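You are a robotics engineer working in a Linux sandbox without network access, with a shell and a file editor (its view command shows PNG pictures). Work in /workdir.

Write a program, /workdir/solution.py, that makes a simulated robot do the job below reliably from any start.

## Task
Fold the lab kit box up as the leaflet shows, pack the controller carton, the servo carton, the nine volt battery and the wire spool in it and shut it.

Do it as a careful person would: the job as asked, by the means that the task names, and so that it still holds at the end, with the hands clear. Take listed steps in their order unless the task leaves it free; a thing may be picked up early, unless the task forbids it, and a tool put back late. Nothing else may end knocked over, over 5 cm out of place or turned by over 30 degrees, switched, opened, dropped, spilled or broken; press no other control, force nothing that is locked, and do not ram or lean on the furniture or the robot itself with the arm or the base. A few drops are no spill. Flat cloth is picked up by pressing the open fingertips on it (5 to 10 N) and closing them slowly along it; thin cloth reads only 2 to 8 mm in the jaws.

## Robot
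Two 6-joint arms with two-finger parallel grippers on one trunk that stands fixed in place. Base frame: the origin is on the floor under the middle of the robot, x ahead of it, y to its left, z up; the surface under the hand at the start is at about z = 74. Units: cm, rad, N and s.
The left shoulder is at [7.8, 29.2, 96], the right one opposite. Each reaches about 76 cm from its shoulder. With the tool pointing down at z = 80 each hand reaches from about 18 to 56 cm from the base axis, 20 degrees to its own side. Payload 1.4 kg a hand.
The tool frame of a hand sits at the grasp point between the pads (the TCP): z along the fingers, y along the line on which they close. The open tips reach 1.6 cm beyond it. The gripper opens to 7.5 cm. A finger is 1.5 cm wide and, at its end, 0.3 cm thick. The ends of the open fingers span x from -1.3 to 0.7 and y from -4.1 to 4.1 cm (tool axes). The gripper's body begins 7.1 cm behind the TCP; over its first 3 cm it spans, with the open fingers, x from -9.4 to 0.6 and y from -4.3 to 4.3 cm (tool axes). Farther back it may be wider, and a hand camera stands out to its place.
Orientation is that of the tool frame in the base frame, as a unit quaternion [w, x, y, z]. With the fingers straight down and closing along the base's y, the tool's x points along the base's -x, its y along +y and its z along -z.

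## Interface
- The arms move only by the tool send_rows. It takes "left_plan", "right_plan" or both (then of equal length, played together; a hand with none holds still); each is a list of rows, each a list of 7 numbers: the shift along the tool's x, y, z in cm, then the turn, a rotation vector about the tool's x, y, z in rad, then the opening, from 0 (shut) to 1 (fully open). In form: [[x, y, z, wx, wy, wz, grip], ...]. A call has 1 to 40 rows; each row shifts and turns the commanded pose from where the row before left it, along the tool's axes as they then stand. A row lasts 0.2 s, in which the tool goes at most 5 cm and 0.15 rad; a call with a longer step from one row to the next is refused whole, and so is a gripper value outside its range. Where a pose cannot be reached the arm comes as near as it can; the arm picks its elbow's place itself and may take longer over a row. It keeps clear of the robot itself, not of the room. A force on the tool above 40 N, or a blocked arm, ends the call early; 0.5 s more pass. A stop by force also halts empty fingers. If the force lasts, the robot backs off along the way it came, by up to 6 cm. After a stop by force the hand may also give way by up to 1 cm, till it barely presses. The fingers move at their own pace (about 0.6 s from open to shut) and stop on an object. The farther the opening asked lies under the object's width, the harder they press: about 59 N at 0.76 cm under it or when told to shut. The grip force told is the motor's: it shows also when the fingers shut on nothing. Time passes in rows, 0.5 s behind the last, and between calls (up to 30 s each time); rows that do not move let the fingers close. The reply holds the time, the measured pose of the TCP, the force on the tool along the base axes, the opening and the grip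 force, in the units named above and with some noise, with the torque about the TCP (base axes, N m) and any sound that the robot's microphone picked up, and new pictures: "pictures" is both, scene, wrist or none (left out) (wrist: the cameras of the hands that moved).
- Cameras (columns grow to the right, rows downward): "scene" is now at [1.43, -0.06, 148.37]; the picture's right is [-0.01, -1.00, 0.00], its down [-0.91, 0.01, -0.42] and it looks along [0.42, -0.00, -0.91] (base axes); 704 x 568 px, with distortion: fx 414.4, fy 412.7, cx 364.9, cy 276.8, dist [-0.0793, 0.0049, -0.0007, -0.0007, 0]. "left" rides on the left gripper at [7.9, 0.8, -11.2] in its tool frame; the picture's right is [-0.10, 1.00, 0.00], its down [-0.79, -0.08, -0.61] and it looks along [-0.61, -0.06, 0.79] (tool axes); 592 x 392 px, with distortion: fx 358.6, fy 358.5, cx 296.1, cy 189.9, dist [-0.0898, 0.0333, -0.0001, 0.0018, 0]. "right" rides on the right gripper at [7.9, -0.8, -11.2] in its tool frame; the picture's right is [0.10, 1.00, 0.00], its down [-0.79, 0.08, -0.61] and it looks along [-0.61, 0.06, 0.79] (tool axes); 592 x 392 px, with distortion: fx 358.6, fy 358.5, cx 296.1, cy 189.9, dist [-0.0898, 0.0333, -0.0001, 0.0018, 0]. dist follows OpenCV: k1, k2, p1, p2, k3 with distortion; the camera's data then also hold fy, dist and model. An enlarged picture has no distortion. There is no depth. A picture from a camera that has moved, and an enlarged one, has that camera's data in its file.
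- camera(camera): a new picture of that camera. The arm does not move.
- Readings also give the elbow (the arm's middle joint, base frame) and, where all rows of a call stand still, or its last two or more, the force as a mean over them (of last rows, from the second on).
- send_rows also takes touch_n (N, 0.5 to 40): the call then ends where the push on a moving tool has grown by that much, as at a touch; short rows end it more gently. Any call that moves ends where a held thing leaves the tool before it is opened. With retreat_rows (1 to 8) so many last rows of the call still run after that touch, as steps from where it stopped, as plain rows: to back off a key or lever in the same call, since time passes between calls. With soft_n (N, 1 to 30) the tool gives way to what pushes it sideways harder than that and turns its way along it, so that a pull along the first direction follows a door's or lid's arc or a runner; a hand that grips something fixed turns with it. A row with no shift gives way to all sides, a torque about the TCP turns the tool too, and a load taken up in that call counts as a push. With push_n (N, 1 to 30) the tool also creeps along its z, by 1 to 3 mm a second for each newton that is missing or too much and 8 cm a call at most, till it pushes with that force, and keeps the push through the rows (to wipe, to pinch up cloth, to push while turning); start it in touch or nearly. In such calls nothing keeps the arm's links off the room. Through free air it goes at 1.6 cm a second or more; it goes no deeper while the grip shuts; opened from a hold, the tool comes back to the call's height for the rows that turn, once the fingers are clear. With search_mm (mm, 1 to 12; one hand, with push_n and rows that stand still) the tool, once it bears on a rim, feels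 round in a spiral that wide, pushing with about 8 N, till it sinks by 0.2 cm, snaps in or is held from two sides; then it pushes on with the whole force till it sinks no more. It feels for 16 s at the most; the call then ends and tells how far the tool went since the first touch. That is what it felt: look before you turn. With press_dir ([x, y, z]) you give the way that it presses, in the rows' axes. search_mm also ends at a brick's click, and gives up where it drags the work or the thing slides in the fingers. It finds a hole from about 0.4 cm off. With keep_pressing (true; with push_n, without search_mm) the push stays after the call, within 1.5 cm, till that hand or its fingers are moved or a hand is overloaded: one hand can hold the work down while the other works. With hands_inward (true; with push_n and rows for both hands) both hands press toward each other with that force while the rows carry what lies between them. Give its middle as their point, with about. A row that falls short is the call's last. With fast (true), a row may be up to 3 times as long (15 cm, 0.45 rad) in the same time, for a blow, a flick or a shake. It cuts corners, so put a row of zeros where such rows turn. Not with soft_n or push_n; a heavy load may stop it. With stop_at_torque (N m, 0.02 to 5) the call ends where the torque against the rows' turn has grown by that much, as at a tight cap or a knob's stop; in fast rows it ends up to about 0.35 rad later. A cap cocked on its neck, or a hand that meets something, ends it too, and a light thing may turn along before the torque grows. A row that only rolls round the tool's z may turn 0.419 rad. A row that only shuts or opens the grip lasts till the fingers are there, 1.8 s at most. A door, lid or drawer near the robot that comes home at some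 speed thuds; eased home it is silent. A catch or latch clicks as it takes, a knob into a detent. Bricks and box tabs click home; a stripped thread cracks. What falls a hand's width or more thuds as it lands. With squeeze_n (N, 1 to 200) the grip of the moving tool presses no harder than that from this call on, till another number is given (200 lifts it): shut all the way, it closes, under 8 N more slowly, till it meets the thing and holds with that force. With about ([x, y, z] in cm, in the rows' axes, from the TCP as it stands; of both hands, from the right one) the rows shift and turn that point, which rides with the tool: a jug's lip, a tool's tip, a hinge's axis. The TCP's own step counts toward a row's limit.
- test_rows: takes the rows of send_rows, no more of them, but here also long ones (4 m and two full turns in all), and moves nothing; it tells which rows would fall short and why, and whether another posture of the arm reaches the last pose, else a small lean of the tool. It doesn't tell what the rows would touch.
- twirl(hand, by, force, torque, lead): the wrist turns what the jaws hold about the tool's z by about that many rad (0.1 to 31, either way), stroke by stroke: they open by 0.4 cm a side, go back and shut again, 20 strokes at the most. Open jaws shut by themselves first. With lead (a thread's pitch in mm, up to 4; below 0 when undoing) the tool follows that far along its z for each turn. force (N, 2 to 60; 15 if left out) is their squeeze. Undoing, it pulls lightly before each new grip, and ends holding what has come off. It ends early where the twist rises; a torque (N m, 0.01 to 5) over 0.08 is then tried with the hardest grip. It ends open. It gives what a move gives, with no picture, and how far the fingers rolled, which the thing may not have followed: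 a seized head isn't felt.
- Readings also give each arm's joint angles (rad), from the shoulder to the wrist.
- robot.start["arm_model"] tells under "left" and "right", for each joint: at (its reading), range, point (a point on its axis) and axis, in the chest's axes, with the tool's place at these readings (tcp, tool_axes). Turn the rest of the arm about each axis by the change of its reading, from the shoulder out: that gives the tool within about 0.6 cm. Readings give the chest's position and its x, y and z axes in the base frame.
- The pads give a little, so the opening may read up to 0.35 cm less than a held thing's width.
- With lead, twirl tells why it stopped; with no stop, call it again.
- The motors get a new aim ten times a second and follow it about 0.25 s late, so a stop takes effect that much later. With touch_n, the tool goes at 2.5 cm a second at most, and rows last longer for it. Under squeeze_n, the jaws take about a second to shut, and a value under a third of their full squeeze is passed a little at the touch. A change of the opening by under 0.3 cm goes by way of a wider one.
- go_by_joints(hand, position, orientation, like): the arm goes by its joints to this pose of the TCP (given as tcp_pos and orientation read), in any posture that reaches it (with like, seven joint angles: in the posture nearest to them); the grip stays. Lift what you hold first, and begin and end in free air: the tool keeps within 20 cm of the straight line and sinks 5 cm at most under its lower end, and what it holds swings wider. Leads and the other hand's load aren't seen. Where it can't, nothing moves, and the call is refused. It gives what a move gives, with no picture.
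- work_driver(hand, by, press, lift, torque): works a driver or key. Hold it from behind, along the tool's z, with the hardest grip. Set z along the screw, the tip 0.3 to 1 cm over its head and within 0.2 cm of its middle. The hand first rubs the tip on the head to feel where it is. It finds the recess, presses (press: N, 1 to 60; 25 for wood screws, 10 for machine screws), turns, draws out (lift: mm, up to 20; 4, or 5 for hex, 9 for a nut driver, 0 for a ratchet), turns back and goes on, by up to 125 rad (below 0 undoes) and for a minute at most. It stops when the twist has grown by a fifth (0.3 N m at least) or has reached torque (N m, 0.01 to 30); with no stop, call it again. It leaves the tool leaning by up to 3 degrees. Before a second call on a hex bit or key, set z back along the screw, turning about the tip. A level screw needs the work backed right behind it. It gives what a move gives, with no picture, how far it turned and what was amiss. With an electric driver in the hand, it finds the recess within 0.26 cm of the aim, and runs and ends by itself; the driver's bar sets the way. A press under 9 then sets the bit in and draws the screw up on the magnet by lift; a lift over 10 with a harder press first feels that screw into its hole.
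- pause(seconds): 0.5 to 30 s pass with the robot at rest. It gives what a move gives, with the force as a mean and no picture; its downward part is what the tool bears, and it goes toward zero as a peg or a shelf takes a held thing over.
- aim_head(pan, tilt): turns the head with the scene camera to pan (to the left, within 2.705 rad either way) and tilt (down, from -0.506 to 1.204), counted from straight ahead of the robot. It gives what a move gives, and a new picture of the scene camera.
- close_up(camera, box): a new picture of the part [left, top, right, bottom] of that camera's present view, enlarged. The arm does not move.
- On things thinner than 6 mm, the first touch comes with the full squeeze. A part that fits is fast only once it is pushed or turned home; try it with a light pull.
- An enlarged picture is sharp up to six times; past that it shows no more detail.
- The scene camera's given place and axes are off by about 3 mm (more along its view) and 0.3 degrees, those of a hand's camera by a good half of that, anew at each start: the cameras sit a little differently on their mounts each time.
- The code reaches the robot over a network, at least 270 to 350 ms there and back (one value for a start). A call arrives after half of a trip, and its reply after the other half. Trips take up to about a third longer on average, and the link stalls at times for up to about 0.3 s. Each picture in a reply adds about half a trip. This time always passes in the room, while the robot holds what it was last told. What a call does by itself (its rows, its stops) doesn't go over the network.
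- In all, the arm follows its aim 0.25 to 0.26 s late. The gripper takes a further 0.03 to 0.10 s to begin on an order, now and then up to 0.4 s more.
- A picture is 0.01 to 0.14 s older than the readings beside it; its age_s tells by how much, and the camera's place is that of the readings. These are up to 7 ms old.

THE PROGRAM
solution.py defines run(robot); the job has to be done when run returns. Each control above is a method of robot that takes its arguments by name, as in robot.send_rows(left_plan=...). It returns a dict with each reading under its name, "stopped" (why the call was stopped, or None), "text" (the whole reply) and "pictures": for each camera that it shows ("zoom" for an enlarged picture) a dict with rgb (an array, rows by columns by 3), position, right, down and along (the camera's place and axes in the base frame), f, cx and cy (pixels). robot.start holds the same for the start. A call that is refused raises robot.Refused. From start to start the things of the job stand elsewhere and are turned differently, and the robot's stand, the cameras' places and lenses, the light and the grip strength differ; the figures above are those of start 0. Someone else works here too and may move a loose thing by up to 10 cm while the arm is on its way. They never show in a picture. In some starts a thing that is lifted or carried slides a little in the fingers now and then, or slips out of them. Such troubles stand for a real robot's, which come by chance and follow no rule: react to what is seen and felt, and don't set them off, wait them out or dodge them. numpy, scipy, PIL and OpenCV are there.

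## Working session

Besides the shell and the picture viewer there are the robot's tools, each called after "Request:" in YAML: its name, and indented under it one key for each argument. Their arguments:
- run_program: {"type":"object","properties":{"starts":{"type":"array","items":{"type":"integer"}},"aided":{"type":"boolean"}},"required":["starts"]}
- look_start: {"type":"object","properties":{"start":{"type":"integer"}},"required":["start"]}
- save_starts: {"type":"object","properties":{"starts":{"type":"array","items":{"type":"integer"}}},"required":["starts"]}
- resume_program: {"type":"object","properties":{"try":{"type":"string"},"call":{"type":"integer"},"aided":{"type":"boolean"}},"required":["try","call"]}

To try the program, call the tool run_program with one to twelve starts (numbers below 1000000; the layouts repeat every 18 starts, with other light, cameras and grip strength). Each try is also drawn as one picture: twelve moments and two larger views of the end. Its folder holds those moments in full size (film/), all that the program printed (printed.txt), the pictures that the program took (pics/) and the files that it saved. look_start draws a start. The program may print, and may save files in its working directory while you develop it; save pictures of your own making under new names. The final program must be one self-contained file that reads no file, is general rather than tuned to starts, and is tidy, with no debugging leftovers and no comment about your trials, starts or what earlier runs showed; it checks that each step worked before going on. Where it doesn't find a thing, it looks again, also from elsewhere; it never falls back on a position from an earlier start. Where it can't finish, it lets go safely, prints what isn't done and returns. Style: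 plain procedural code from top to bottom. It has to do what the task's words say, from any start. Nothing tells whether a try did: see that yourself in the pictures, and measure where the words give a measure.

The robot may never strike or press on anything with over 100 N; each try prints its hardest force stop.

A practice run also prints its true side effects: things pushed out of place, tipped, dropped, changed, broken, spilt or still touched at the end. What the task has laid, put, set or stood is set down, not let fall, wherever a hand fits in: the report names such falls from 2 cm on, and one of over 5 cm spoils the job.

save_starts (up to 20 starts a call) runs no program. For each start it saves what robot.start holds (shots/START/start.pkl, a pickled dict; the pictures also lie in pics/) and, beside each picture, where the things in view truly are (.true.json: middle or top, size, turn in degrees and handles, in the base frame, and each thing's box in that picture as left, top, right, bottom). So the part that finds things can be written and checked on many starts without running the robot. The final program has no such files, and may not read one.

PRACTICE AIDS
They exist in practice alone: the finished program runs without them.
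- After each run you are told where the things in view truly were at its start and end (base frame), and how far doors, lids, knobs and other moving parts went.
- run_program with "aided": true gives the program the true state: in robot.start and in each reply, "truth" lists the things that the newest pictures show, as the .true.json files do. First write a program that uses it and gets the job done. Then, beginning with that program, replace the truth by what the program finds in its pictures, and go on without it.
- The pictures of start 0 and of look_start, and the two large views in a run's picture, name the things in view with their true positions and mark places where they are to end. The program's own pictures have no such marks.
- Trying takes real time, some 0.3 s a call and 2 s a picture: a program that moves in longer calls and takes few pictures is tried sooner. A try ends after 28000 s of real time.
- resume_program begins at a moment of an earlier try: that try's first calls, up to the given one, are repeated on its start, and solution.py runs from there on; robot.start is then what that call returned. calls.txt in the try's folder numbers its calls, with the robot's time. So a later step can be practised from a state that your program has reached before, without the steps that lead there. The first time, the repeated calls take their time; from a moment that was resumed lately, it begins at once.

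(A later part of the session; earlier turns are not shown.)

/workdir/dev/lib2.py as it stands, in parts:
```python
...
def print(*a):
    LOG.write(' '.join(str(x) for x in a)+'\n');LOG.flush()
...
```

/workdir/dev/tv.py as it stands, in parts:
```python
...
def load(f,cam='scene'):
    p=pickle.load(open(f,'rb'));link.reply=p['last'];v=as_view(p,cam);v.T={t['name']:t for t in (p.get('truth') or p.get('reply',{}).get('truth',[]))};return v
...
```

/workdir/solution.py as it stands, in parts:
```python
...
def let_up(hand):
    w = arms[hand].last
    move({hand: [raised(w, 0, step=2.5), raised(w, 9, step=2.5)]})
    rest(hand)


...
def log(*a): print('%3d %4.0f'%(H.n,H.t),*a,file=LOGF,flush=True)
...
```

```bash
cd /workdir; cat > dev/roll.sh <<'E'
#!/bin/bash
r=$1; shift
for s in "$@"; do echo "== $s"; awk '/STEP 7/{f=1} /STEP 9/{exit} f' /workdir/runs/${r}_start$s/log.txt | grep -E "roll_front:|latch_front|press_rim|heard|SETBACK|catch_front|let_up.*front" | grep -v "held thing left"| sed -E 's/^ *[0-9]+ +[0-9]+ +//; s/(rfe|lfe|rs|ls|rbe|lbe)=[0-9.]+ ?//g; s/(latch_front|roll_front|press_rim|catch_front):1.//; s/front=(8[89]|90)\S* ?//; s/ r\[.*g0.0.//; s/the front wall did not stay rolled in//' | grep -v "| *$" | cut -c1-150; done
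E
chmod +x dev/roll.sh; dev/roll.sh 067 7 8 9 16 24 30 33 35; grep -n "def latch_front" solution.py
```

```text
== 7
77 l[ 0.2  0.2 -0.5] g4.04 | rim=89 inner=50
79 l[0.1 0.1 0. ] g2.81 | rim=97 inner=57
80 l[-0.   0.4  0.5] g1.77 | rim=79 inner=88
58 l[-0.  -0.1  0.3] g0.82 N52 | rim=69.9 inner=110.2
62 l[ 0.  -0.1  0.1] g0.91 N12 | rim=70.9 inner=109.2
62 l[ 0.  -0.1  0. ] g0.93 N6 | rim=77.5 inner=102.8
62 l[ 0.  -0.1  0. ] g0.93 N7 | rim=78.1 inner=102.2
65 l[-0.  -0.1 -0.3] g2.73 N0 | inner=101.2
NOTE 91 heard: click, click
91 l[ 0.2  0.2 -0.3] g0.01 | rim=90 inner=90
== 8
77 l[ 0.2  0.1 -0.3] g4.02 | rim=91 inner=46 
79 l[ 0.1  0.3 -0. ] g2.75 | rim=97 inner=58
80 l[0.1 0.5 0.6] g1.72 | rim=79 inner=88
58 l[ 0.  -0.   0.2] g0.89 N24 | rim=70.6 inner=109.4 
62 l[ 0.  -0.1  0.1] g0.89 N24 | rim=71.1
62 l[ 0.  -0.1  0.1] g0.89 N24 | inner=108.9
65 l[ 0.1 -0.3 -0.1] g2.66 N0 | rim=73.4 inner=105.5
NOTE 91 heard: click, click
91 l[ 0.3  0.3 -0.3] g0.01 | rim=86 inner=93
== 9
77 l[ 0.   0.2 -0. ] g3.82 | rim=98 inner=36 
79 l[-0.1  0.2  0.4] g2.90 | inner=52
80 l[-0.1  0.3  1. ] g1.70 | rim=80 inner=87
58 l[-0.2 -0.1  0.7] g0.85 N40 | rim=69.2 inner=110.8
65 l[-0.1 -0.1 -0. ] g2.66 N0 | front=51.4 rim=54.1 inner=64.4 
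SETBACK 85 
77 l[ 0.3  0.1 -0.7] g3.09 | rim=61 inner=85
79 l[ 0.1  0.1 -0.3] g2.33 | rim=71
80 l[0.1 0.3 0.1] g1.39 | inner=99
58 l[ 0.  -0.1  0.8] g0.84 N55 | rim=70.7 inner=109.4 
62 l[ 0.  -0.2  0.6] g0.93 N13 | rim=79.5 inner=100.9
NOTE 62 heard: click, click
62 l[-0.1 -0.2 -0.3] g0.95 N7 | rim=82.6 inner=97.8 
65 l[-0.  -0.2 -0.2] g2.69 N0 | rim=82.0 inner=97.2
91 l[ 0.2  0.1 -0.2] g0.00 | rim=90 inner=90
== 16
77 l[ 0.   0.1 -0.1] g4.00 | rim=98 inner=33
79 l[0.1 0.1 0.5] g2.91 | inner=50
80 l[0.1 0.2 1.1] g1.84 | rim=88 inner=75
58 l[-0.   0.1  0.7] g1.37 N43 | rim=73.3 inner=97.7 
60 l[-0.   0.   0.7] g1.29 N39 | rim=71.8 inner=100.6
62 l[-0.   0.   0.7] g1.28 N22 | inner=101.4
65 l[-0.  -0.1  0. ] g3.14 N0 | rim=54.6 inner=60.1 front=51.5
SETBACK 85 
49 l[ 0.2  0.2 -0.3] g5.25 | box[ 37.1   3.7 180.    0. ]
77 l[ 0.2  0.1 -0.7] g3.13 | rim=65 inner=80
79 l[ 0.1  0.2 -0.2] g2.30 | rim=73 inner=84
80 l[0.1 0.4 0.3] g1.50 | rim=77 inner=92
58 l[ 0. -0.  1.] g0.89 N38 | rim=68.1 inner=111.9 
65 l[-0.1 -0.1  0.1] g2.65 N0 | rim=53.9 inner=64.7 front=51.6
SETBACK 85 
77 l[ 0.1  0.  -0.5] g3.11 | rim=64 inner=80 front=86
79 l[ 0.   0.1 -0.1] g2.60 | rim=70 inner=85
80 l[-0.1  0.3  0.3] g1.43 | rim=73 inner=97 
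58 l[-0.2 -0.1  1. ] g0.87 N54 | rim=69.2 inner=110.9
NOTE 62 heard: click, click
62 l[-0.2 -0.2  0.8] g0.93 N13 | rim=80.2 inner=100.2 
62 l[-0.4 -0.2 -0.3] g0.95 N7 | rim=83.0 inner=97.4
65 l[ 0.  -0.2 -0.3] g2.69 N0 | rim=82.4 inner=96.8
91 l[ 0.1 -0.1 -0. ] g0.00 | rim=91 inner=88
== 24
77 l[ 0.1  0.2 -0.2] g3.86 | rim=97 inner=38
79 l[0.  0.2 0.1] g2.76 | inner=55
80 l[-0.1  0.4  0.6] g1.67 | rim=79 inner=89
58 l[-0.1 -0.   0.3] g0.87 N40 | rim=68.5 inner=111.5
63 l[-0.1 -0.1  0.3] g0.86 N39 | rim=69.0
65 l[-0.1 -0.4 -0.1] g2.64 N0 | front=51.4 rim=52.2 inner=65.8
SETBACK 85 
49 l[ 0.1  0.2 -0.4] g5.20 | front=87
77 l[ 0.1  0.2 -0.3] g3.50 | front=85 rim=61 inner=78
79 l[ 0.   0.2 -0.1] g2.60 | rim=68 inner=85
80 l[0.  0.3 0.3] g1.36 | rim=72 inner=99
58 l[-0.  -0.   0.9] g0.86 N33 | rim=67.5 inner=112.4
65 l[ 0.1 -0.2  0.2] g2.69 N0 | front=51.5 rim=51.9 inner=66.6
SETBACK 85 
49 l[ 0.1  0.2 -0.3] g5.21 | box[ 36.9   4.  180.    0. ]
77 l[ 0.1  0.2 -0.6] g3.22 | rim=60 inner=84
79 l[ 0.   0.2 -0.3] g2.22 | rim=70 inner=89
80 l[-0.   0.3  0.1] g1.32 | inner=102
58 l[-0.   0.1  0.8] g0.86 N37 | rim=69.6 inner=110.4
65 l[-0.1 -0.1 -0.1] g2.67 N0 | front=51.5 rim=50.9 inner=65.3
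SETBACK 85 
77 l[ 0.2  0.1 -0.6] g3.02 | rim=62 inner=84
79 l[ 0.1  0.2 -0.3] g2.67 | rim=69 inner=86
80 l[-0.   0.3  0.1] g1.31 | inner=103
58 l[-0.1  0.1  0.7] g0.82 N59 | rim=68.4 inner=111.6
62 l[-0.   0.1  0.5] g0.92 N14 | rim=72.7 inner=107.4
62 l[-0.  0.  0.] g0.96 N8 | rim=79.0 inner=101.4
65 l[ 0.  -0.1 -0.1] g2.72 N0 | inner=100.3
NOTE 91 heard: click, click
91 l[ 0.4  0.1 -0.3] g0.00 | rim=89 inner=91
== 30
77 l[-0.1  0.2 -0.3] g4.01 | rim=88 inner=48 
79 l[-0.2  0.3  0.4] g3.21 | rim=96
80 l[-0.1  0.4  0.9] g1.68 | rim=79 inner=87
58 l[-0.2 -0.   0.5] g0.89 N20 | rim=69.2 inner=110.8 
60 l[-0.3 -0.2  0.4] g0.89 N20 | rim=69.7
62 l[-0.3 -0.2  0.4] g0.89 N20 | inner=110.0
62 l[-0.3 -0.2  0.4] g0.89 N20 | rim=70.3
62 l[-0.3 -0.2  0.4] g0.89 N21 | inner=109.4
63 l[-0.2 -0.   0.5] g0.89 N20 | rim=70.8
65 l[-0.2 -0.1  0. ] g2.70 N0 | rim=69.5 inner=108.8
let_up:993 | front=51 rim=50 inner=64 
SETBACK 85 
77 l[ 0.4  0.3 -0.4] g3.22 | rim=56 inner=87
79 l[0.3 0.2 0. ] g2.27 | rim=65 inner=92
80 l[0.2 0.3 0.5] g1.26 | rim=72 inner=101
58 l[0.1 0.1 1. ] g0.83 N58 | rim=69.2 inner=110.9
62 l[0.  0.1 0.9] g0.93 N13 | rim=75.1 inner=105.1
62 l[0.  0.  0.2] g0.96 N7 | rim=77.6 inner=102.7
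62 l[-0.   0.   0.1] g0.95 N7 | rim=78.1 inner=102.2
65 l[ 0.2 -0.3  0.1] g2.74 N0 | inner=101.4
NOTE 91 heard: click, click
91 l[ 0.3 -0.3 -0.1] g0.00 | rim=89 inner=90
== 33
77 l[ 0.4  0.3 -0.1] g4.03 | inner=52 rim=81 
79 l[0.2 0.3 0.1] g3.22 | rim=96 
80 l[0.2 0.4 0.7] g1.67 | inner=91 rim=77
58 l[0.2 0.  0.4] g0.86 N41 | inner=110.6 rim=69.4 
65 l[-0.1 -0.1  0.2] g2.67 N0 | inner=65.4 rim=50.1 front=51.3 
SETBACK 85 
49 l[ 0.1  0.2 -0.3] g5.24 | front=87 
77 l[ 0.1  0.1 -0.5] g3.17 | inner=88 rim=56
79 l[ 0.1  0.2 -0.1] g2.37 | inner=90 rim=65
80 l[0.1 0.3 0.4] g1.23 | inner=102 rim=70 
58 l[-0.  -0.1  1. ] g0.87 N32 | inner=111.3 rim=68.7 
65 l[-0.  -0.2  0.2] g2.64 N0 | inner=65.9 rim=50.1 front=51.4 
SETBACK 85 
77 l[ 0.2  0.1 -0.5] g3.14 | inner=85 rim=58 front=86
79 l[ 0.2  0.2 -0.2] g2.35 | inner=91 rim=66 
80 l[0.1 0.3 0.3] g1.38 | inner=99 rim=72 
58 l[ 0.1 -0.1  0.9] g0.83 N30 | inner=112.5 rim=67.5 
65 l[-0.  -0.2 -0. ] g2.68 N0 | inner=66.9 rim=50.1 front=51.5 
SETBACK 85 
77 l[ 0.3  0.2 -0.6] g3.22 | inner=85 rim=59 front=86
79 l[ 0.2  0.1 -0.3] g2.13 | inner=92 rim=68 
80 l[0.  0.3 0.2] g1.39 | inner=100 rim=72
58 l[-0.  -0.1  0.9] g0.87 N56 | inner=111.1 rim=68.9 
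62 l[ 0.  -0.2  0.6] g0.90 N13 | inner=106.7 rim=73.5
62 l[ 0.  -0.2 -0.2] g0.94 N7 | inner=100.5 rim=79.9 
65 l[ 0.  -0.2 -0.1] g2.72 N0 | inner=99.8 rim=79.3
NOTE 91 heard: click, click
91 l[ 0.5  0.1 -0.3] g0.00 | inner=94 rim=85
== 35
77 l[ 0.1  0.1 -0. ] g3.91 | rim=78 inner=58 
79 l[0.  0.2 0.2] g2.93 | rim=93 
80 l[0.  0.4 0.8] g1.81 | rim=83 inner=83
58 l[ 0.  -0.1  0.5] g0.83 N39 | rim=69.8 inner=110.3 
65 l[ 0.  -0.2 -0.1] g2.67 N0 | inner=109.1
let_up:993 | rim=48 front=51 inner=65 
SETBACK 85 
77 l[ 0.2  0.1 -0.6] g3.20 | rim=60 inner=85
79 l[ 0.1  0.2 -0.1] g2.69 | rim=66 inner=87
80 l[0.1 0.2 0.3] g1.25 | rim=70 inner=102
58 l[-0.2 -0.1  0.9] g0.86 N50 | rim=68.7 inner=111.3
62 l[-0.2 -0.1  0.7] g0.93 N13 | rim=73.0 inner=107.2
62 l[-0.2 -0.2  0.2] g0.93 N7 | rim=77.6 inner=102.7
65 l[ 0.  -0.3  0. ] g2.73 N0 | inner=101.7
NOTE 91 heard: click, click
91 l[ 0.2 -0.  -0.2] g0.00 | rim=88 inner=91
1255:def latch_front():
1686:def latch_front():
```

```bash
cd /workdir; awk '/STEP 13/{f=1} f' runs/067_start16/log.txt | grep -vE "rest \| $" | cut -c1-140 | head -90 | grep -vE "pick:.*\| $|carry.*\| $"
```

```text
300  897 STEP 13 bring_for_shutting
301  911 take_front:1332 l[ 0.1 -0.1 -0.2] g0.88 | 
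302  912 bring:1337 l[0.  0.1 0. ] g0.88 | 
303  915 slide:1011 l[ 0.2 -0.1  0. ] g0.88 | box[ 38.9   4.1 174.    1. ]
304  916 bring:1339 l[-0.1 -0.1 -0.2] g0.88 | 
305  916 LOOK misfit 0.004 err [ 0.2 -0.1  0.1] back 25/27 lid 9/8?  cpu 3.3 | 
306  923 bring_for_shutting:1432 l[ 0.1  0.  -0.1] g2.97 | 
307  928 press_rim:1291 l[-0.1 -0.2 -0.1] g0.00 | inner=87
308  930 press_rim:1292 l[-0.1 -0.  -0. ] g0.00 | 
310  933 LOOK misfit 0.004 err [ 0.2 -0.  -0. ] back 25/27? lid 8/7  cpu 9.8 | 
310  933 STEP 14 pack controller carton
312  933 THING cc scene [  43.4   39.8 -177. ] err [0.2 0.1 1. ] z 75.0 tilt 0
313  933 LOOK misfit 0.004 err [ 0.2 -0.  -0. ]  cpu 2.6 | 
315  952 THING cc left [  43.3   40.1 -177. ] err [0.1 0.4 1. ] z 75.0 tilt 0
318  963 SETBACK pick:914 the controller carton was not gripped
318  963 STEP 14 recover
320  966 recover:1521 l[-4.  -1.2  0. ] g7.45 | 
323  968 LOOK misfit 0.004 err [ 0.2 -0.   0. ] back 25/27? lid 8/7  cpu 5.6 | 
323  968 STEP 14 pack controller carton
326  977 THING cc scene [  51.4   40.4 -177. ] err [0.2 0.2 1. ] z 75.0 tilt 0
328  983 THING cc left [  51.2   40.8 -175. ] err [0.  0.6 3. ] z 75.0 tilt 0
335  999 THING cc scene [  43.    39.7 -178. ] err [0.2 0.1 0. ] z 75.0 tilt 0
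336  999 LOOK misfit 0.004 err [ 0.2 -0.   0. ]  cpu 2.7 | 
338 1007 THING cc left [  42.9   40.  -177. ] err [0.1 0.4 1. ] z 75.0 tilt 0
345 1025 THING cc scene None err None z 75.3 tilt 0
346 1025 LOOK misfit 0.006 err [ 0.2 -0.   0. ]  cpu 1.6 | 
346 1025 STEP 15 pack servo carton
348 1025 THING sc scene [  31.1   39.8 -111. ] err [ 0.1  0.1 -1. ] z 75.0 tilt 0
349 1025 LOOK misfit 0.006 err [ 0.2 -0.   0. ]  cpu 2.9 | 
351 1040 THING sc left [  31.   40. -110.] err [-0.   0.3  0. ] z 75.0 tilt 0
358 1060 THING sc scene None err None z 75.3 tilt 0
359 1060 LOOK misfit 0.007 err [ 0.2 -0.   0.1]  cpu 1.9 | 
359 1060 STEP 16 pack nine volt battery
361 1060 THING nvb scene [ 41.8 -41.8 -48. ] err [ 0.1 -0.2  0. ] z 74.8 tilt 0
362 1060 LOOK misfit 0.007 err [ 0.2 -0.   0.1]  cpu 1.8 | 
364 1072 THING nvb right [ 42. -42. -48.] err [ 0.3 -0.4  0. ] z 74.8 tilt 0
369 1092 pack:1459 r[-0.2 -0.   0.3] g3.52 | 
372 1095 THING nvb scene None err None z 75.1 tilt 0
373 1095 LOOK misfit 0.008 err [ 0.2 -0.   0.1]  cpu 2.1 | 
373 1095 STEP 17 pack wire spool
375 1095 THING ws scene [ 31.1 -40.9 -11. ] err [ 0.1 -0.2  0. ] z 75.0 tilt 0
376 1095 LOOK misfit 0.008 err [ 0.2 -0.   0.1]  cpu 2.6 | 
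378 1111 THING ws right [ 31.  -40.9 -38. ] err [ 0.  -0.2  0. ] z 75.0 tilt 0
383 1132 pack:1459 r[-0.5  0.  -0. ] g5.69 | 
386 1135 THING ws scene [ 40.3   0.3 -36. ] err [-2.  -0.9 -0. ] z 75.3 tilt 0
387 1135 LOOK misfit 0.008 err [ 0.2 -0.   0.1]  cpu 2.6 | 
387 1135 STEP 18 shut_lid
388 1144 shut_lid:1482 l[-0.3  0.2  0.1] g1.45 | 
389 1144 LOOK misfit 0.009 err [ 0.2 -0.   0. ]  cpu 1.7 | 
390 1149 shut_lid:1484 l[ 0.1  0.1 -0.4] g1.56 | 
391 1153 shut_lid:1485 r[ 0.1 -0.2 -0.1] g0.00 | 
392 1158 push_lid:1480 r[ 0.1 -0.3 -0.1] g0.00 | back=85 lid=17
393 1162 push_lid:1480 r[-0.  -0.4  3.9] g0.00 | back=91 rbe=99 rw=82 lid=40 box[ 39.1   4.1 174.    7. ]
394 1166 shut_lid:1489 l[-0.1 -1.6 -0.8] g2.46 | rbe=104 flap=85 box[ 39.6   6.  172.    0. ]
395 1169 shut_lid:1491 r[-0.3 -0.6  5.3] g0.00 l[-0.4 -1.6 -0.6] g2.87 | rw=80 flap=72 box[ 39.8   6.9 172.    0. ]
396 1171 shut_lid:1493 l[-0.1 -0.1 -0.2] g2.83 | box[ 40.3   8.8 173.    0. ]
397 1174 rest | lbe=104
398 1177 shut_lid:1495 r[-1.3 -2.2  5.3] g0.00 | box[ 40.8  11.  174.    0. ]
399 1180 shut_lid:1496 r[-1.1 -1.9  4.6] g0.00 | 
400 1184 shut_lid:1497 r[ 0.3  0.3 -0.4] g0.00 | lbe=91 back=72 rbe=89 lid=26
403 1193 LOOK BAD misfit 0.101 err [ 0.1 -0.1 -0.9] lid 11/26? back 53/72? flap 29/71  cpu 11.4 | 
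```

```bash
cd /workdir; python3 - <<'E'
import glob,pickle,re
for d in sorted(glob.glob('runs/06[67]_start*')):
    L=open(d+'/log.txt').read().split('\n')
    i=[k for k,l in enumerate(L) if 'STEP 18' in l]
    if not i: continue
    st={}
    for l in L[:i[0]]:
        if '|' in l:
            for k,v in re.findall(r'(\w+)=(-?[\d.]+)',l.split('|')[-1]): st[k]=v
    n=int(L[i[0]].split()[0]);f=sorted(glob.glob(d+'/look_*.pkl'));f=[x for x in f if int(x[-7:-4])<=n+3][-1]
    a=pickle.load(open(f,'rb'))['ang']
    print(d[5:],' '.join('%s %.1f'%(''.join(w[0] for w in k.split()),a[k]) for k in('right wing','left wing','right side','left side','right back ear','left back ear','back','lid','flap') if k in a))
E
awk '/STEP 10/{f=1} /STEP 13/{exit} f' runs/067_start16/log.txt | grep -E "rw=|lw=|LOOK.*w " | cut -c1-140; ls runs/067_start16/film runs/067_start16/pics | tail -22 | tr '\n' ' '; grep -n "wing" dev/p2.py | cut -c1-220
```

```text
066_start0 rw 86.8 lw 88.6 rs 89.1 ls 89.1 rbe 85.2 lbe 88.0 b 26.0 l 7.5 f 71.1
066_start1 rw 85.2 lw 89.7 rs 89.1 ls 89.1 rbe 87.9 lbe 88.0 b 26.0 l 6.9 f 71.5
066_start10 rw 85.4 lw 88.9 rs 89.0 ls 89.9 rbe 87.8 lbe 85.2 b 26.1 l 8.3 f 69.3
066_start11 rw 84.4 lw 89.7 rs 89.0 ls 89.0 rbe 87.8 lbe 88.3 b 26.3 l 7.5 f 71.5
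066_start3 rw 84.6 lw 89.2 rs 89.3 ls 89.3 rbe 87.8 lbe 88.3 b 26.1 l 7.3 f 71.3
066_start4 rw 85.3 lw 89.3 rs 89.0 ls 89.0 rbe 87.9 lbe 88.3 b 26.0 l 7.4 f 71.5
066_start5 rw 85.7 lw 89.5 rs 88.9 ls 88.9 rbe 87.6 lbe 87.7 b 25.6 l 7.2 f 70.9
067_start13 rw 86.6 lw 89.1 rs 89.9 ls 89.9 rbe 88.1 lbe 88.0 b 25.9 l 6.9 f 71.1
067_start14 rw 86.6 lw 89.4 rs 90.0 ls 90.0 rbe 88.1 lbe 84.2 b 25.1 l 7.2 f 71.0
067_start16 rw 85.3 lw 89.5 rs 90.2 ls 90.2 rbe 88.3 lbe 88.5 b 26.5 l 7.1 f 71.7
067_start20 rw 86.2 lw 89.0 rs 89.9 ls 90.0 rbe 88.1 lbe 88.1 b 26.2 l 7.5 f 71.1
067_start24 rw 84.8 lw 89.3 rs 89.5 ls 89.5 rbe 87.8 lbe 88.1 b 25.9 l 7.1 f 71.2
067_start28 rw 85.0 lw 89.1 rs 89.9 ls 90.0 rbe 88.1 lbe 84.3 b 25.6 l 7.3 f 70.8
067_start30 rw 86.6 lw 89.7 rs 89.8 ls 89.8 rbe 87.3 lbe 84.0 b 25.7 l 7.2 f 71.5
067_start33 rw 85.6 lw 89.0 rs 89.1 ls 89.1 rbe 87.8 lbe 88.4 b 25.7 l 8.2 f 70.5
067_start35 rw 86.0 lw 88.6 rs 89.7 ls 89.7 rbe 88.0 lbe 88.3 b 26.3 l 7.0 f 71.1
067_start7 rw 85.1 lw 89.2 rs 89.9 ls 89.9 rbe 88.1 lbe 87.3 b 25.5 l 7.4 f 71.2
067_start8 rw 85.3 lw 90.0 rs 89.2 ls 89.2 rbe 87.1 lbe 88.2 b 26.1 l 7.5 f 71.4
067_start9 rw 86.8 lw 88.4 rs 89.4 ls 89.9 rbe 88.5 lbe 88.1 b 27.2 l 7.6 f 70.8
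272  798 fold_wing:1397 r[ 0.2  0.2 -0.4] g0.22 | lw=153 lid=11 flap=-19
273  802 fold_wing:1399 r[-0.   0.1  0.1] g2.60 | lw=90 lid=7 flap=-8
276  808 LOOK misfit 0.006 err [ 0.2 -0.  -0.1] back 25/24 lid 4/7? lw 89/90?  cpu 5.2 | 
282  839 fold_wing:1395 r[ 0.2  0.  -0. ] g0.70 | rw=20
284  849 fold_wing:1397 r[ 0.3  0.2 -0.4] g0.32 | rw=145 lid=2 flap=-18 box[ 44.1   9.9 170.    0. ]
285  853 fold_wing:1399 r[-0.1 -0.1  0. ] g2.59 | rw=85 lid=4 flap=-1
288  859 LOOK misfit 0.004 err [ 0.2 -0.  -0.1] back 23/25 lid 6/4? rw 88/85?  cpu 2.5 | 
430_zoom.json 430_zoom.png 432_zoom.json 432_zoom.png 446_zoom.json 446_zoom.png 450_scene.json 450_scene.png 451_zoom.json 451_zoom.png 454_scene.json 454_scene.png 455_zoom.json 455_zoom.png 458_scene.json 458_scene.png 459_zoom.json 459_zoom.png 462_scene.json 462_scene.png 463_zoom.json 463_zoom.png 25:    wing = [(9.19, 26.8), (13.74, 25), (13.74, 18.55), (12.9, 16.9), (11.85, 15.3), (10.9, 14.3), (9.19, 13.6)]
31:        panels[name + " wing"] = ("lid", (9.19 * s, 0), s * U, mirrored(wing, s))
```

```bash
cd /workdir/dev; wc -l p*.py; cat mk.sh; cat p6.py
```

```text
  385 p1.py
  224 p2.py
   92 p3.py
  103 p4.py
  346 p5.py
  419 p6.py
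   42 pc.py
   37 pl.py
 1648 total
#!/bin/bash
cd /workdir/dev; cat p1.py p2.py p3.py p4.py p5.py p6.py > /tmp/clean.py; cat /tmp/clean.py "$@" > ../solution.py; python3 -m py_compile ../solution.py; wc -l ../solution.py; date


# ---------------------------------------------------------------- the ears

def swing_ear(hand, side, end, flip, start, stop, wait):
    """Pinch an ear from above and take it round its crease from one angle to another."""
    s, e = -SIDE[side], 1 if end == "back" else -1

    def on_ear(angle, grip, above=0, step=1, swing=False):
        M = turn(V, s) @ turn(UP, s * e * angle)
        return on_box((9.65 * s, 7.31 * e, above) + M @ (0, 4 * e, 4), M @ upright(90 * e * flip),
                      grip=grip, step=step, swing=swing)

    move({hand: [on_ear(start, 0.5, 4, 4, True), on_ear(start, 0.5, step=1.5)]
          + [on_ear(start, grip) for grip in (0.25, 0.25, 0)]}, hold=3)
    pinched = finger_gap(hand) > 0.1
    release = min(88, stop - 20) if pinched else start
    if pinched:
        move({hand: [on_ear(angle, 0) for angle in np.linspace(start, stop, int((stop - start) / 14) + 2)[1:]]}, hold=wait)
        pinched = finger_gap(hand) > 0.1
        move({hand: [on_ear(angle, 0) for angle in np.linspace(stop, release, 6)[1:]]})
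        box[f"{side} {end} ear"] = 85 if stop > 100 else 20
    move({hand: [on_ear(release, 0.35)] * 3 + [on_ear(release, 0.35, 4, 2)]})
    if not pinched:
        raise Setback(f"the {side} {end} ear was not held")


def fold_ears(end):
    """Fold in both ears of one end, while the other hand holds the far end down."""
    names = [f"{side} {end} ear" for side in SIDE]
    drag_to(FOR_FRONT)
    hand, e, far = ("right", 1, 158) if end == "back" else ("left", -1, 142)
    hold_down(OTHER[hand], on_box((0, -10.7 * e, CARD), lean((0.3, -e, 0), 22) @ upright(-20 * e)), 19)
    for side, name in zip(SIDE, names):
        if box[name] < 70:
            if side == "right" and box[name] < 5:
                swing_ear(hand, side, end, 1, box[name], 55, 8)
            swing_ear(hand, side, end, SIDE[side], box[name], far, 15)
            look()
    rest(hand)
    let_up(OTHER[hand])
    look(*names)
    if min(box[name] for name in names) < 50:
        raise Setback(f"a {end} ear did not stay in")


# ---------------------------------------------------------------- the front wall

def over_front(v, z, tilt, force=(0, 0), grip=0, step=0.6):
    """The inner finger's tip in the box's middle plane, with the hand leaning to the front."""
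    R = upright(0)
    return on_box((0, v, z), lean(-V, tilt) @ R, (0, 3.75 * grip * np.sign(R[1, 1]), 1.6), (0, *force), grip=grip, step=step)


def rolling(angle, tilt, force, radius=4.4, span=None):
    """One finger is on the inner wall, turned so far over the rim; the other is behind the front wall."""
    c, s, _ = heading(angle)
    v = -7.65 + 0.67 * angle / 180 + radius * s + 0.15 * c
    span = span or (v + 7.9) / heading(tilt)[0]
    return over_front(v, 5.45 + radius * c + 0.15 * s, tilt, force, min(0.85, span / 7.5))


def pry_front(spot):
    panel, L = flat_panel(-7.65 * V, -V, upright(0)), 11.15
    move({"left": [beside(panel, L + 1.1, 7, 5, step=4, grip=0.9, swing=True), beside(panel, L + 1.1, 1, 5, step=2, grip=0.9),
                   beside(panel, L + 1.1, 0, 5, 0, -3, 0.35, 0.9), beside(panel, L, 0, 5, 4.5, -3, 0.4, 0.9),
                   beside(panel, L, 0, 5, 6.5, -3, 0.5, 0.9)]})
    lift = ((2, 5, 6.5, 0.6, 0.3), (10, 5, 6.5, 1.8, 0.35), (22, 7, 6.5, 2.5, 0.4), (35, 10, 6.5, 2.5, 0.4), (48, 14, 5.9, 2.3, 0.4))
    move({"left": [under(panel, angle, L, *push, 0.9) for angle, *push in lift],
          "right": [varied(spot, force=box_frame(box)[:3, :3] @ (0, -2.6, -22))]}, hold=10)
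    move({"left": [under(panel, 33, L, 14, step=1, grip=0.9), under(panel, 30, L + 1.5, 18, step=1, grip=0.9),
                   beside(panel, L + 1.5, 8, 25, step=2, grip=0.9)], "right": [pressing(spot, 12)]})


def raise_front(spot):
    """Stand the flat front up, and start bending its top in over the ears."""
    for _ in range(4):
        if box["front"] > 10:
            break
        pry_front(spot)
        rest("left")
        box["front"] = 17
        look("front")
    else:
        raise Setback("the front wall did not lift")
    panel, L = flat_panel(-7.65 * V, -V, upright(0)), 11.15
    lift = ((12, 1.25, 45, 0, 0, 1.2), (30, 1.55, 45, 0, 2, 0.7), (47, 1.75, 45, 0, 2.5, 0.7),
            (65, 2.3, 35, 0, 2.5, 0.7), (80, 2.85, 35, 0, 2.5, 0.7))
    move({"left": [beside(panel, L + 2.5, 8, 25, step=4, swing=True), beside(panel, L + 2.5, 1.5, 45, step=2)]
          + [under(panel, angle, L - short, *push) for angle, short, *push in lift], "right": [pressing(spot, 12)]})
    move({"left": [over_front(-9, 7.9, 35, (2, 0), grip) for grip in np.arange(0, 0.81, 0.1)]})
    move({"left": [rolling(0, 35, (2, 0), 3.6, 6), rolling(10, 35, (4, -0.5), 4.1, 6), rolling(45, 35, (4.5, -4), span=6),
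                   rolling(70, 30, (2.5, -5), span=6), rolling(90, 25, (1, -5.5))]})


def catch_front(spot):
    """Stand the front up when its top is curled in already."""
    panel = flat_panel(-7.65 * V, -V, upright(0))
    move({"left": [beside(panel, 7, 10, 45, step=4, grip=1, swing=True), beside(panel, 7, 1.8, 45, step=1.5, grip=1),
                   beside(panel, 3.2, 2, 45, 2, 1, 0.7, 1), beside(panel, 1.5, 2.8, 38, 4, 1, 0.6, 1),
                   beside(panel, 0.2, 3, 30, 5, 0, 0.6, 0.9), rolling(70, 25, (3, 0), 4.4)], "right": [pressing(spot, 12)]})
    move({"left": [rolling(angle, 22, (3, -1), radius) for angle, radius in ((75, 4), (80, 3.6), (90, 3.3))]})


def latch_front():
    """Pinch the rolled wall shut, then press down and ease the pinch, so that the tabs slide over their slots."""
    pinch = over_front(-7.3, 1.5, 0)
    move({"left": [pinch]}, hold=4)
    if finger_gap("left") < 2:
        move({"left": [pressing(pinch, 10)]}, hold=4)
        for squeeze in (20, 10, 6, 4):
            move({"left": [pressing(pinch, 10)]}, hold=5, squeeze_n=squeeze)
        move({"left": [pinch]})
    released = varied(pinch, grip=min(1, (finger_gap("left") + 1.8) / 7.5))
    move({"left": [released] * 4 + [raised(released, 7.5, step=2)]}, squeeze_n=200)
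    rest("left")


def roll_front():
    """Raise the front wall, and roll its rim and inner wall over the ears."""
    drag_to(FOR_FRONT)
    spot = on_box((0, 3, CARD), lean((0.3, 1, 0), 28) @ upright(10))
    hold_down("right", spot, 20)
    lift, radius = (catch_front, 3.3) if box["rim"] else (raise_front, 4.4)
    lift(spot)
    box.update(front=50, rim=50, inner=55)
    move({"left": [rolling(*stage, radius) for stage in (
        (100, 20, (1, -5.5)), (110, 15, (1, -5.5)), (120, 10, (1.5, -5.5)), (130, 5, (2, -5)))]})
    move({"left": [rolling(angle, 0, (2, -down), radius) for angle, down in ((140, 5), (150, 3))]})
    move({"left": [rolling(angle, 0, (2, -down), radius) for angle, down in ((160, 1), (170, 0))]})
    latch_front()
    let_up("right")
    look("front")
    if box["front"] < 75:
        raise Setback("the front wall did not stay rolled in")
    box.update({name: 90 for name in PANELS if name.endswith(("side", "front ear", "front"))}, rim=88, inner=92)


def press_rim(u):
    rim = on_box((u, -7.2, 5.6), upright(55), grip=0)
    move({"left": [raised(rim, 4, step=4.5, swing=True), raised(rim, 0.7), pressing(rim, 4, step=0.4), pressing(rim, 20)]}, hold=3)
    move({"left": [rim, raised(rim, 4)]})


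def seat_tabs():
    """Press on the rim till the tabs have clicked into their slots."""
    for _ in range(3):
        if box["front"] < 75:
            box.update(rim=50, inner=55)
            roll_front()
        press_rim(0)
        if link.clicks == 0:
            move({"left": [over_front(-6, 9, 0, grip=0.35, step=2), over_front(-6, 1.5, 0, grip=0.35, step=1)]})
            latch_front()
        rest()
        look("front")
        if link.clicks and box["front"] > 80:
            box["front"] = 90
            return
    raise Setback("the tabs did not go home")


# ---------------------------------------------------------------- the lid's wings and flap

def on_lid(back, lid, p):
    """Where a point of the flat lid is when the back wall and the lid are raised so far."""
    return (0, 7.65, CARD / 2) + turn(U, back) @ ((0, 5.32, 0) + turn(U, lid) @ np.subtract(p, (0, 12.97, 0)))


def front_pinch(down=0, **how):
    return on_box((0, -7.3, 3.5), upright(0), force=(0, 0, -down), **how)


def take_front():
    """Have the left hand hold the box by its front wall."""
    if np.linalg.norm(arms["left"].last.p - front_pinch().p) > 2 or finger_gap("left") < 0.5:
        move({"left": [raised(front_pinch(), 6, grip=0.4, step=4, swing=True)]})
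        check_box_unmoved()
        move({"left": [front_pinch(step=1.2), front_pinch(grip=0)]}, hold=4)
        if not 0.5 < finger_gap("left") < 1.5:
            raise Setback("the front wall was not gripped")
    move({"left": [front_pinch(10)]})


def bring(goal):
    take_front()
    move({"left": [front_pinch()]})
    slide("left", front_pinch(), way_to(goal))
    move({"left": [front_pinch(10)]})
    look("back", "lid")


def clear_of_lid():
    move({"right": [on_box((2, 36, 24), upright(0), step=4, swing=True)]})
    rest("right")


def lift_lid():
    """Bend the back wall up a little, so that the wings and the flap can be pinched off the table."""
    bring(FOR_FRONT)
    panel, L = flat_panel(12.97 * V, V, upright(0)), 18.95

    def on_flap(back, lid, grip, tilt=None, pull=0, lift=0, out=29.2, step=1.2):
        R = lean(V, 90 - back - lid if tilt is None else tilt) @ panel.R
        return on_box(on_lid(back, lid, (0, out, -CARD / 2)), R, (0, 3.75 * grip * np.sign(panel.R[1, 1]), 1.6),
                      turn(U, back + 0.75 * lid) @ (0, pull, lift), grip=grip, step=step)

    move({"right": [beside(panel, L + 1.1, 9, 5, step=4, grip=0.45, swing=True), beside(panel, L + 1.1, 1, 5, step=2, grip=0.45),
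                    beside(panel, L + 1.1, 0, 5, 0, -3, 0.35, 0.45), beside(panel, L, 0, 5, 4.5, -3, 0.4, 0.45),
                    beside(panel, L, 0, 5, 6, -3, 0.5, 0.45)], "left": [varied(front_pinch(14), force=box_frame(box)[:3, :3] @ (0, 2, -14))]})
    lift = ((1, L, 4, 7, 0.3, 0.3), (8, L, 0, 7, 0.6, 0.5), (18, L + 0.1, -7, 7, 1, 0.7), (33, L + 0.3, -18, 7, 1.5, 0.7))
    move({"right": [under(panel, *push, 0.45) for push in lift]}, hold=20)
    lower = ((22, L + 0.2, -10, 4, 0.5, 1.2), (13, L + 0.1, -3, 1, 0, 1.2), (12, L + 2, 0, 0, 0, 1))
    move({"right": [under(panel, *push, 0.45) for push in lower]
          + [beside(panel, L + 5, 6, 15, step=2, grip=0.45), beside(panel, L + 4, 1, 50, step=2, grip=0.45)]})
    move({"right": [beside(panel, L - 0.5, 0.6, 50, step=0.8, grip=0.45), on_flap(4, 5, 0.45, 52, lift=0.3), on_flap(9, 14, 0.45, 54, lift=0.7)]
          + [on_flap(14, 22, grip, lift=1) for grip in (0.45, 0.35, 0.25, 0.15, 0.05, 0)],
          "left": [on_box((0, -7.3, 3.5), turn(U, -5) @ upright(0), force=(0, -2, -14))]}, hold=3)
    if finger_gap("right") < 0.1:
        raise Setback("the lid's flap was not pinched")
    move({"right": [on_flap(back, lid, 0, None, pull, lift) for back, lid, pull, lift in (
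        (20, 20, 5, 1.2), (34, 17, 7, 1), (50, 15, 7, 0.9), (66, 14, 6, 0.9))]}, hold=22)
    move({"right": [on_flap(52, 13, 0, None, 2, 0.4), on_flap(39, 12, 0)] + [on_flap(38, 11, 0.3)] * 3
          + [on_flap(38, 11, 0.3, out=34, step=2)], "left": [front_pinch(10)]})
    clear_of_lid()
    box.update(back=24, lid=8)
    look("back", "lid")
    if box["back"] + box["lid"] < 20:
        raise Setback("the lid did not stay raised")


def fold_wing(side):
    bring(FOR_WING[side])
    s, back, lid = -SIDE[side], box["back"], box["lid"]
    start, pitch = (0, 10) if side == "left" else (32, 0)

    def on_wing(angle, grip, away=0, radius=2.9, step=1, swing=False):
        c, n, _ = heading(angle)
        M = turn(U, back + lid)
        out = M @ (s * c, 0, n)
        return on_box(on_lid(back, lid, (9.19 * s, 22.8 + away, 0)) + radius * out,
                      tool_axes(M @ -V, -out) @ turn(V, pitch), grip=grip, step=step, swing=swing)

    wide, radius = 0.6 + start / 100, 3.2 - start / 50
    move({"right": [on_box((0, 36, 24), upright(0), step=4.5, swing=True), on_wing(start, wide, 5.5, radius, 4, True),
                    on_wing(start, wide, 0, radius, 1.5)] + [on_wing(start, grip) for grip in (0.5, 0.3, 0.2, 0)]}, hold=3)
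    move({"right": [on_wing(angle, 0) for angle in np.linspace(start, 157, int((157 - start) / 14) + 2)[1:]]}, hold=25)
    pinched = finger_gap("right") > 0.1
    move({"right": [on_wing(angle, 0) for angle in np.linspace(157, 92, 6)[1:]] + [on_wing(92, 0.35)] * 3
          + [on_wing(92, 0.35, 5.5, step=2)]})
    clear_of_lid()
    box[side + " wing"] = 88
    look("back", "lid", side + " wing")
    if not pinched or box[side + " wing"] < 60:
        raise Setback(f"the {side} wing did not stay up")


def fold_flap():
    bring(FOR_FLAP)
    back, lid = box["back"], box["lid"]

    def on_flap(back, lid, angle, grip, away=0, step=1.2, swing=False):
        out = turn(U, back + lid + angle) @ V
        return on_box(on_lid(back, lid, (0.5, 27.29, 0)) + (1.5 + away) * out, tool_axes(-out, U) @ turn(V, -28),
                      grip=grip, step=step, swing=swing)

    move({"right": [on_box((3, 36, 24), upright(0), step=4.5, swing=True), on_flap(back, lid, 0, 0.7, 5, 4, True)]
          + [on_flap(back, lid, 0, grip) for grip in (0.7, 0.3, 0.3, 0)]}, hold=3)
    move({"right": [on_flap(*angles, 0) for angles in ((back, lid, 25), (36, 10, 55), (28, 8, 85), (21, 6, 107), (17, 5, 124))]}, hold=25)
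    pinched = finger_gap("right") > 0.1
    move({"right": [on_flap(*angles, 0) for angles in ((22, 7, 106), (27, 8, 88), (31, 9, 73))]
          + [on_flap(31, 9, 73, 0.4)] * 3 + [on_flap(31, 9, 73, 0.4, 5, 2)]})
    clear_of_lid()
    box["flap"] = 72
    look("back", "lid", "flap")
    if not pinched or box["flap"] < 50:
        raise Setback("the flap did not stay up")


def bring_for_shutting():
    bring(FOR_SHUTTING)
    move({"left": [front_pinch()] + [front_pinch(grip=0.4)] * 3 + [raised(front_pinch(), 7)]})
    press_rim(0)
    rest()
    look("back", "lid")


# ---------------------------------------------------------------- packing and shutting

def is_packed(name):
    """Whether the thing lies on the box's floor, clear of where the wings and the flap come down."""
    u, v, _ = moved(np.linalg.inv(box_frame(box)), np.r_[things[name][:2], TABLE])
    return abs(u) < 7.5 and -5.5 < v < 6.5


def pack(name):
    locate(name)
    if is_packed(name):
        return
    if best_grip(name, True)[0] is None:
        set_aside(name)
    look()
    hand, grip = pick(name, True)
    berth = on_box((*THINGS[name].berth, 0.6), upright(0))
    over_lid = [on_box((2, 17, 18), lean((0.6, 1, 0), 18) @ upright(0), step=3, swing=True)] * (hand == "right")
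    path = [above(hand, grip, 18 if over_lid else 8, step=2.5), *over_lid, above(hand, berth, 8, step=3, swing=True)]
    carry(hand, path, berth, (THINGS[name].size[1] + 0.9) / 7.5)
    if over_lid:
        move({hand: over_lid})
    locate(name)
    look()
    if not is_packed(name):
        raise Setback(f"the {name} is not in the box")


def shut_lid():
    """Swing the lid over with the right hand, while the left guides the flap in behind the front wall."""
    R = upright(0)
    back, lid = box["back"], box["lid"]

    def behind_lid(back, lid, out, tilt, push=0, off=0, step=1.2, swing=False):
        return on_box(on_lid(back, lid, (1.5, 12.97 + out, -0.3 - off)), lean(V, tilt) @ R,
                      force=turn(U, back + lid) @ (0, 0, push), grip=0, step=step, swing=swing)

    def at_rim(v, z, tilt=55, force=(0, 0), step=2, grip=0.2, swing=False):
        return on_box((-1.5, v, z), lean(-V, tilt) @ R, (0, 3.75 * grip * np.sign(R[1, 1]), 1.6), (0, *force),
                      grip=grip, step=step, swing=swing)

    def push_lid(*stages):
        move({"right": [behind_lid(max(back, far), min(max(lid, farther), 61), *how) for far, farther, *how in stages]}, hold=1)

    move({"left": [at_rim(-7.4, 9, step=4, swing=True)]})
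    check_box_unmoved()
    move({"left": [at_rim(-7.4, 6.6), at_rim(-7.4, 5.6, 55, (0, -3), 0.35), at_rim(-7.4, 5.6, 55, (0, -10)), at_rim(-7.4, 5.6, 55, (2, -12))]})
    move({"right": [behind_lid(back, lid, 22, 20, step=3, swing=True), behind_lid(back, lid, 18, 58, 0, 2.5, 2.5),
                    behind_lid(back, lid, 13, 60, 0, 0.9, 1.5)]})
    push_lid((40, 8, 12.5, 58, 1), (60, 10, 12, 58, 1.2), (88, 12, 11, 58, 1.4))
    push_lid((90, 24, 10.5, 55, 2.5), (90, 40, 10, 53, 3.3), (90, 61, 9.5, 52, 3.3, 0, 0.8))
    move({"left": [at_rim(-7.3, 5.8), at_rim(-6.7, 6.1, 40, step=0.4), at_rim(-6.55, 5.5, 25, (1, 0), 0.4, 0.26),
                   at_rim(-6.55, 4.9, 12, (2, 0), 0.4, 0.32)]}, hold=3)
    move({"right": [behind_lid(90, 69, 9.5, 50, 4, step=0.4), behind_lid(90, 77, 9.5, 48, 4.5, step=0.4)],
          "left": [at_rim(-6.55, 4.9, 15, (2, 0), grip=0.32), at_rim(-6.5, 5.1, 27, (2, 0), grip=0.38)]}, hold=3)
    move({"left": [at_rim(-7, 6.3, 32, step=0.5, grip=0.38), at_rim(-9.5, 9, 40, step=1, grip=0.38)]})
    rest("left")
    move({"right": [behind_lid(90, 90, 10, 35, 7, step=0.3)]}, hold=3)
    move({"right": [behind_lid(90, 90, 10, 30, 15)]}, hold=10)
    move({"right": [behind_lid(90, 90, 10, 30), behind_lid(90, 90, 7, 30, 0, 9)]})
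    rest()
    link.reply = ask("pause", seconds=5)
    box.update(back=89, lid=90, flap=88)
    look("lid", "back", "flap")
    if box["back"] + box["lid"] < 170:
        raise Setback("the lid did not stay shut")


# ---------------------------------------------------------------- the whole job

def recover():
    """Set down what is held, let go of the box, clear the hands and find the box again."""
    for hand in SIDE:
        take_stock(hand)
    if link.held:
        hand, link.held = link.held[0], None
        if finger_gap(hand) > 1.5:
            w = arms[hand].last
            move({hand: [varied(w, p=np.r_[w.p[:2], TABLE + 2], step=1)]}, tries=0, touch_n=8)
    for hand in ("right", "left"):
        w = arms[hand].last
        if np.linalg.norm(w.p - resting(hand).p) > 4:
            opening = min(1, finger_gap(hand) / 7.5 + 0.25)
            move({hand: [varied(w, grip=opening)] * 3 + [backed(w, 5), raised(backed(w, 5), max(0, TABLE + 18 - w.p[2]))]}, squeeze_n=200)
        anchor(hand)
    link.scene = shoot("scene")
    box.update(find_box(link.scene, box) or {})
    look(*link.folds)


def run(robot):
    link.robot, link.reply = robot, robot.start
    box.update({name: 0 for name in PANELS}, x=40, y=0, z=TABLE, yaw=0, pitch=0, roll=0)
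    mounts["scene"] = np.zeros(6)
    for hand in SIDE:
        arms[hand] = SimpleNamespace(grip=1)
        set_calibration(hand, np.zeros(17))
        take_stock(hand)
    for hand in SIDE:
        anchor(hand)

    ears = [name for name in PANELS if name.endswith("ear")]
    lid = ["back", "lid"]
    steps = [("find the blank", calibrate, (), []),
             ("clear the table", clear_table, (), []),
             *[(f"raise the {side} side", raise_side, [side], [f"{side} {part}" for part in ("side", "front ear", "back ear")])
               for side in SIDE],
             ("fold in the front ears", fold_ears, ["front"], ears),
             ("fold in the back ears", fold_ears, ["back"], ears),
             ("roll in the front wall", roll_front, (), ["front"]),
             ("seat the tabs", seat_tabs, (), ["front"]),
             ("lift the lid off the table", lift_lid, (), lid),
             ("fold up the left wing", fold_wing, ["left"], lid + ["left wing"]),
             ("fold up the right wing", fold_wing, ["right"], lid + ["right wing"]),
             ("fold up the flap", fold_flap, (), lid + ["flap"]),
             ("place the box for packing", bring_for_shutting, (), lid),
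             *[("pack the " + name, pack, [name], lid) for name in THINGS],
             ("shut the lid", shut_lid, (), lid + ["flap"])]
    for number, (_, step, arguments, link.folds) in enumerate(steps):
        for attempt in range(5):
            try:
                if attempt:
                    recover()
                if attempt < 4:
                    step(*arguments)
                    break
            except (Setback, robot.Refused) as trouble:
                print(trouble)
        else:
            print("Not done:", ", ".join(what for what, *_ in steps[number:]))
            return
    print("The box is folded, packed and shut.")
```

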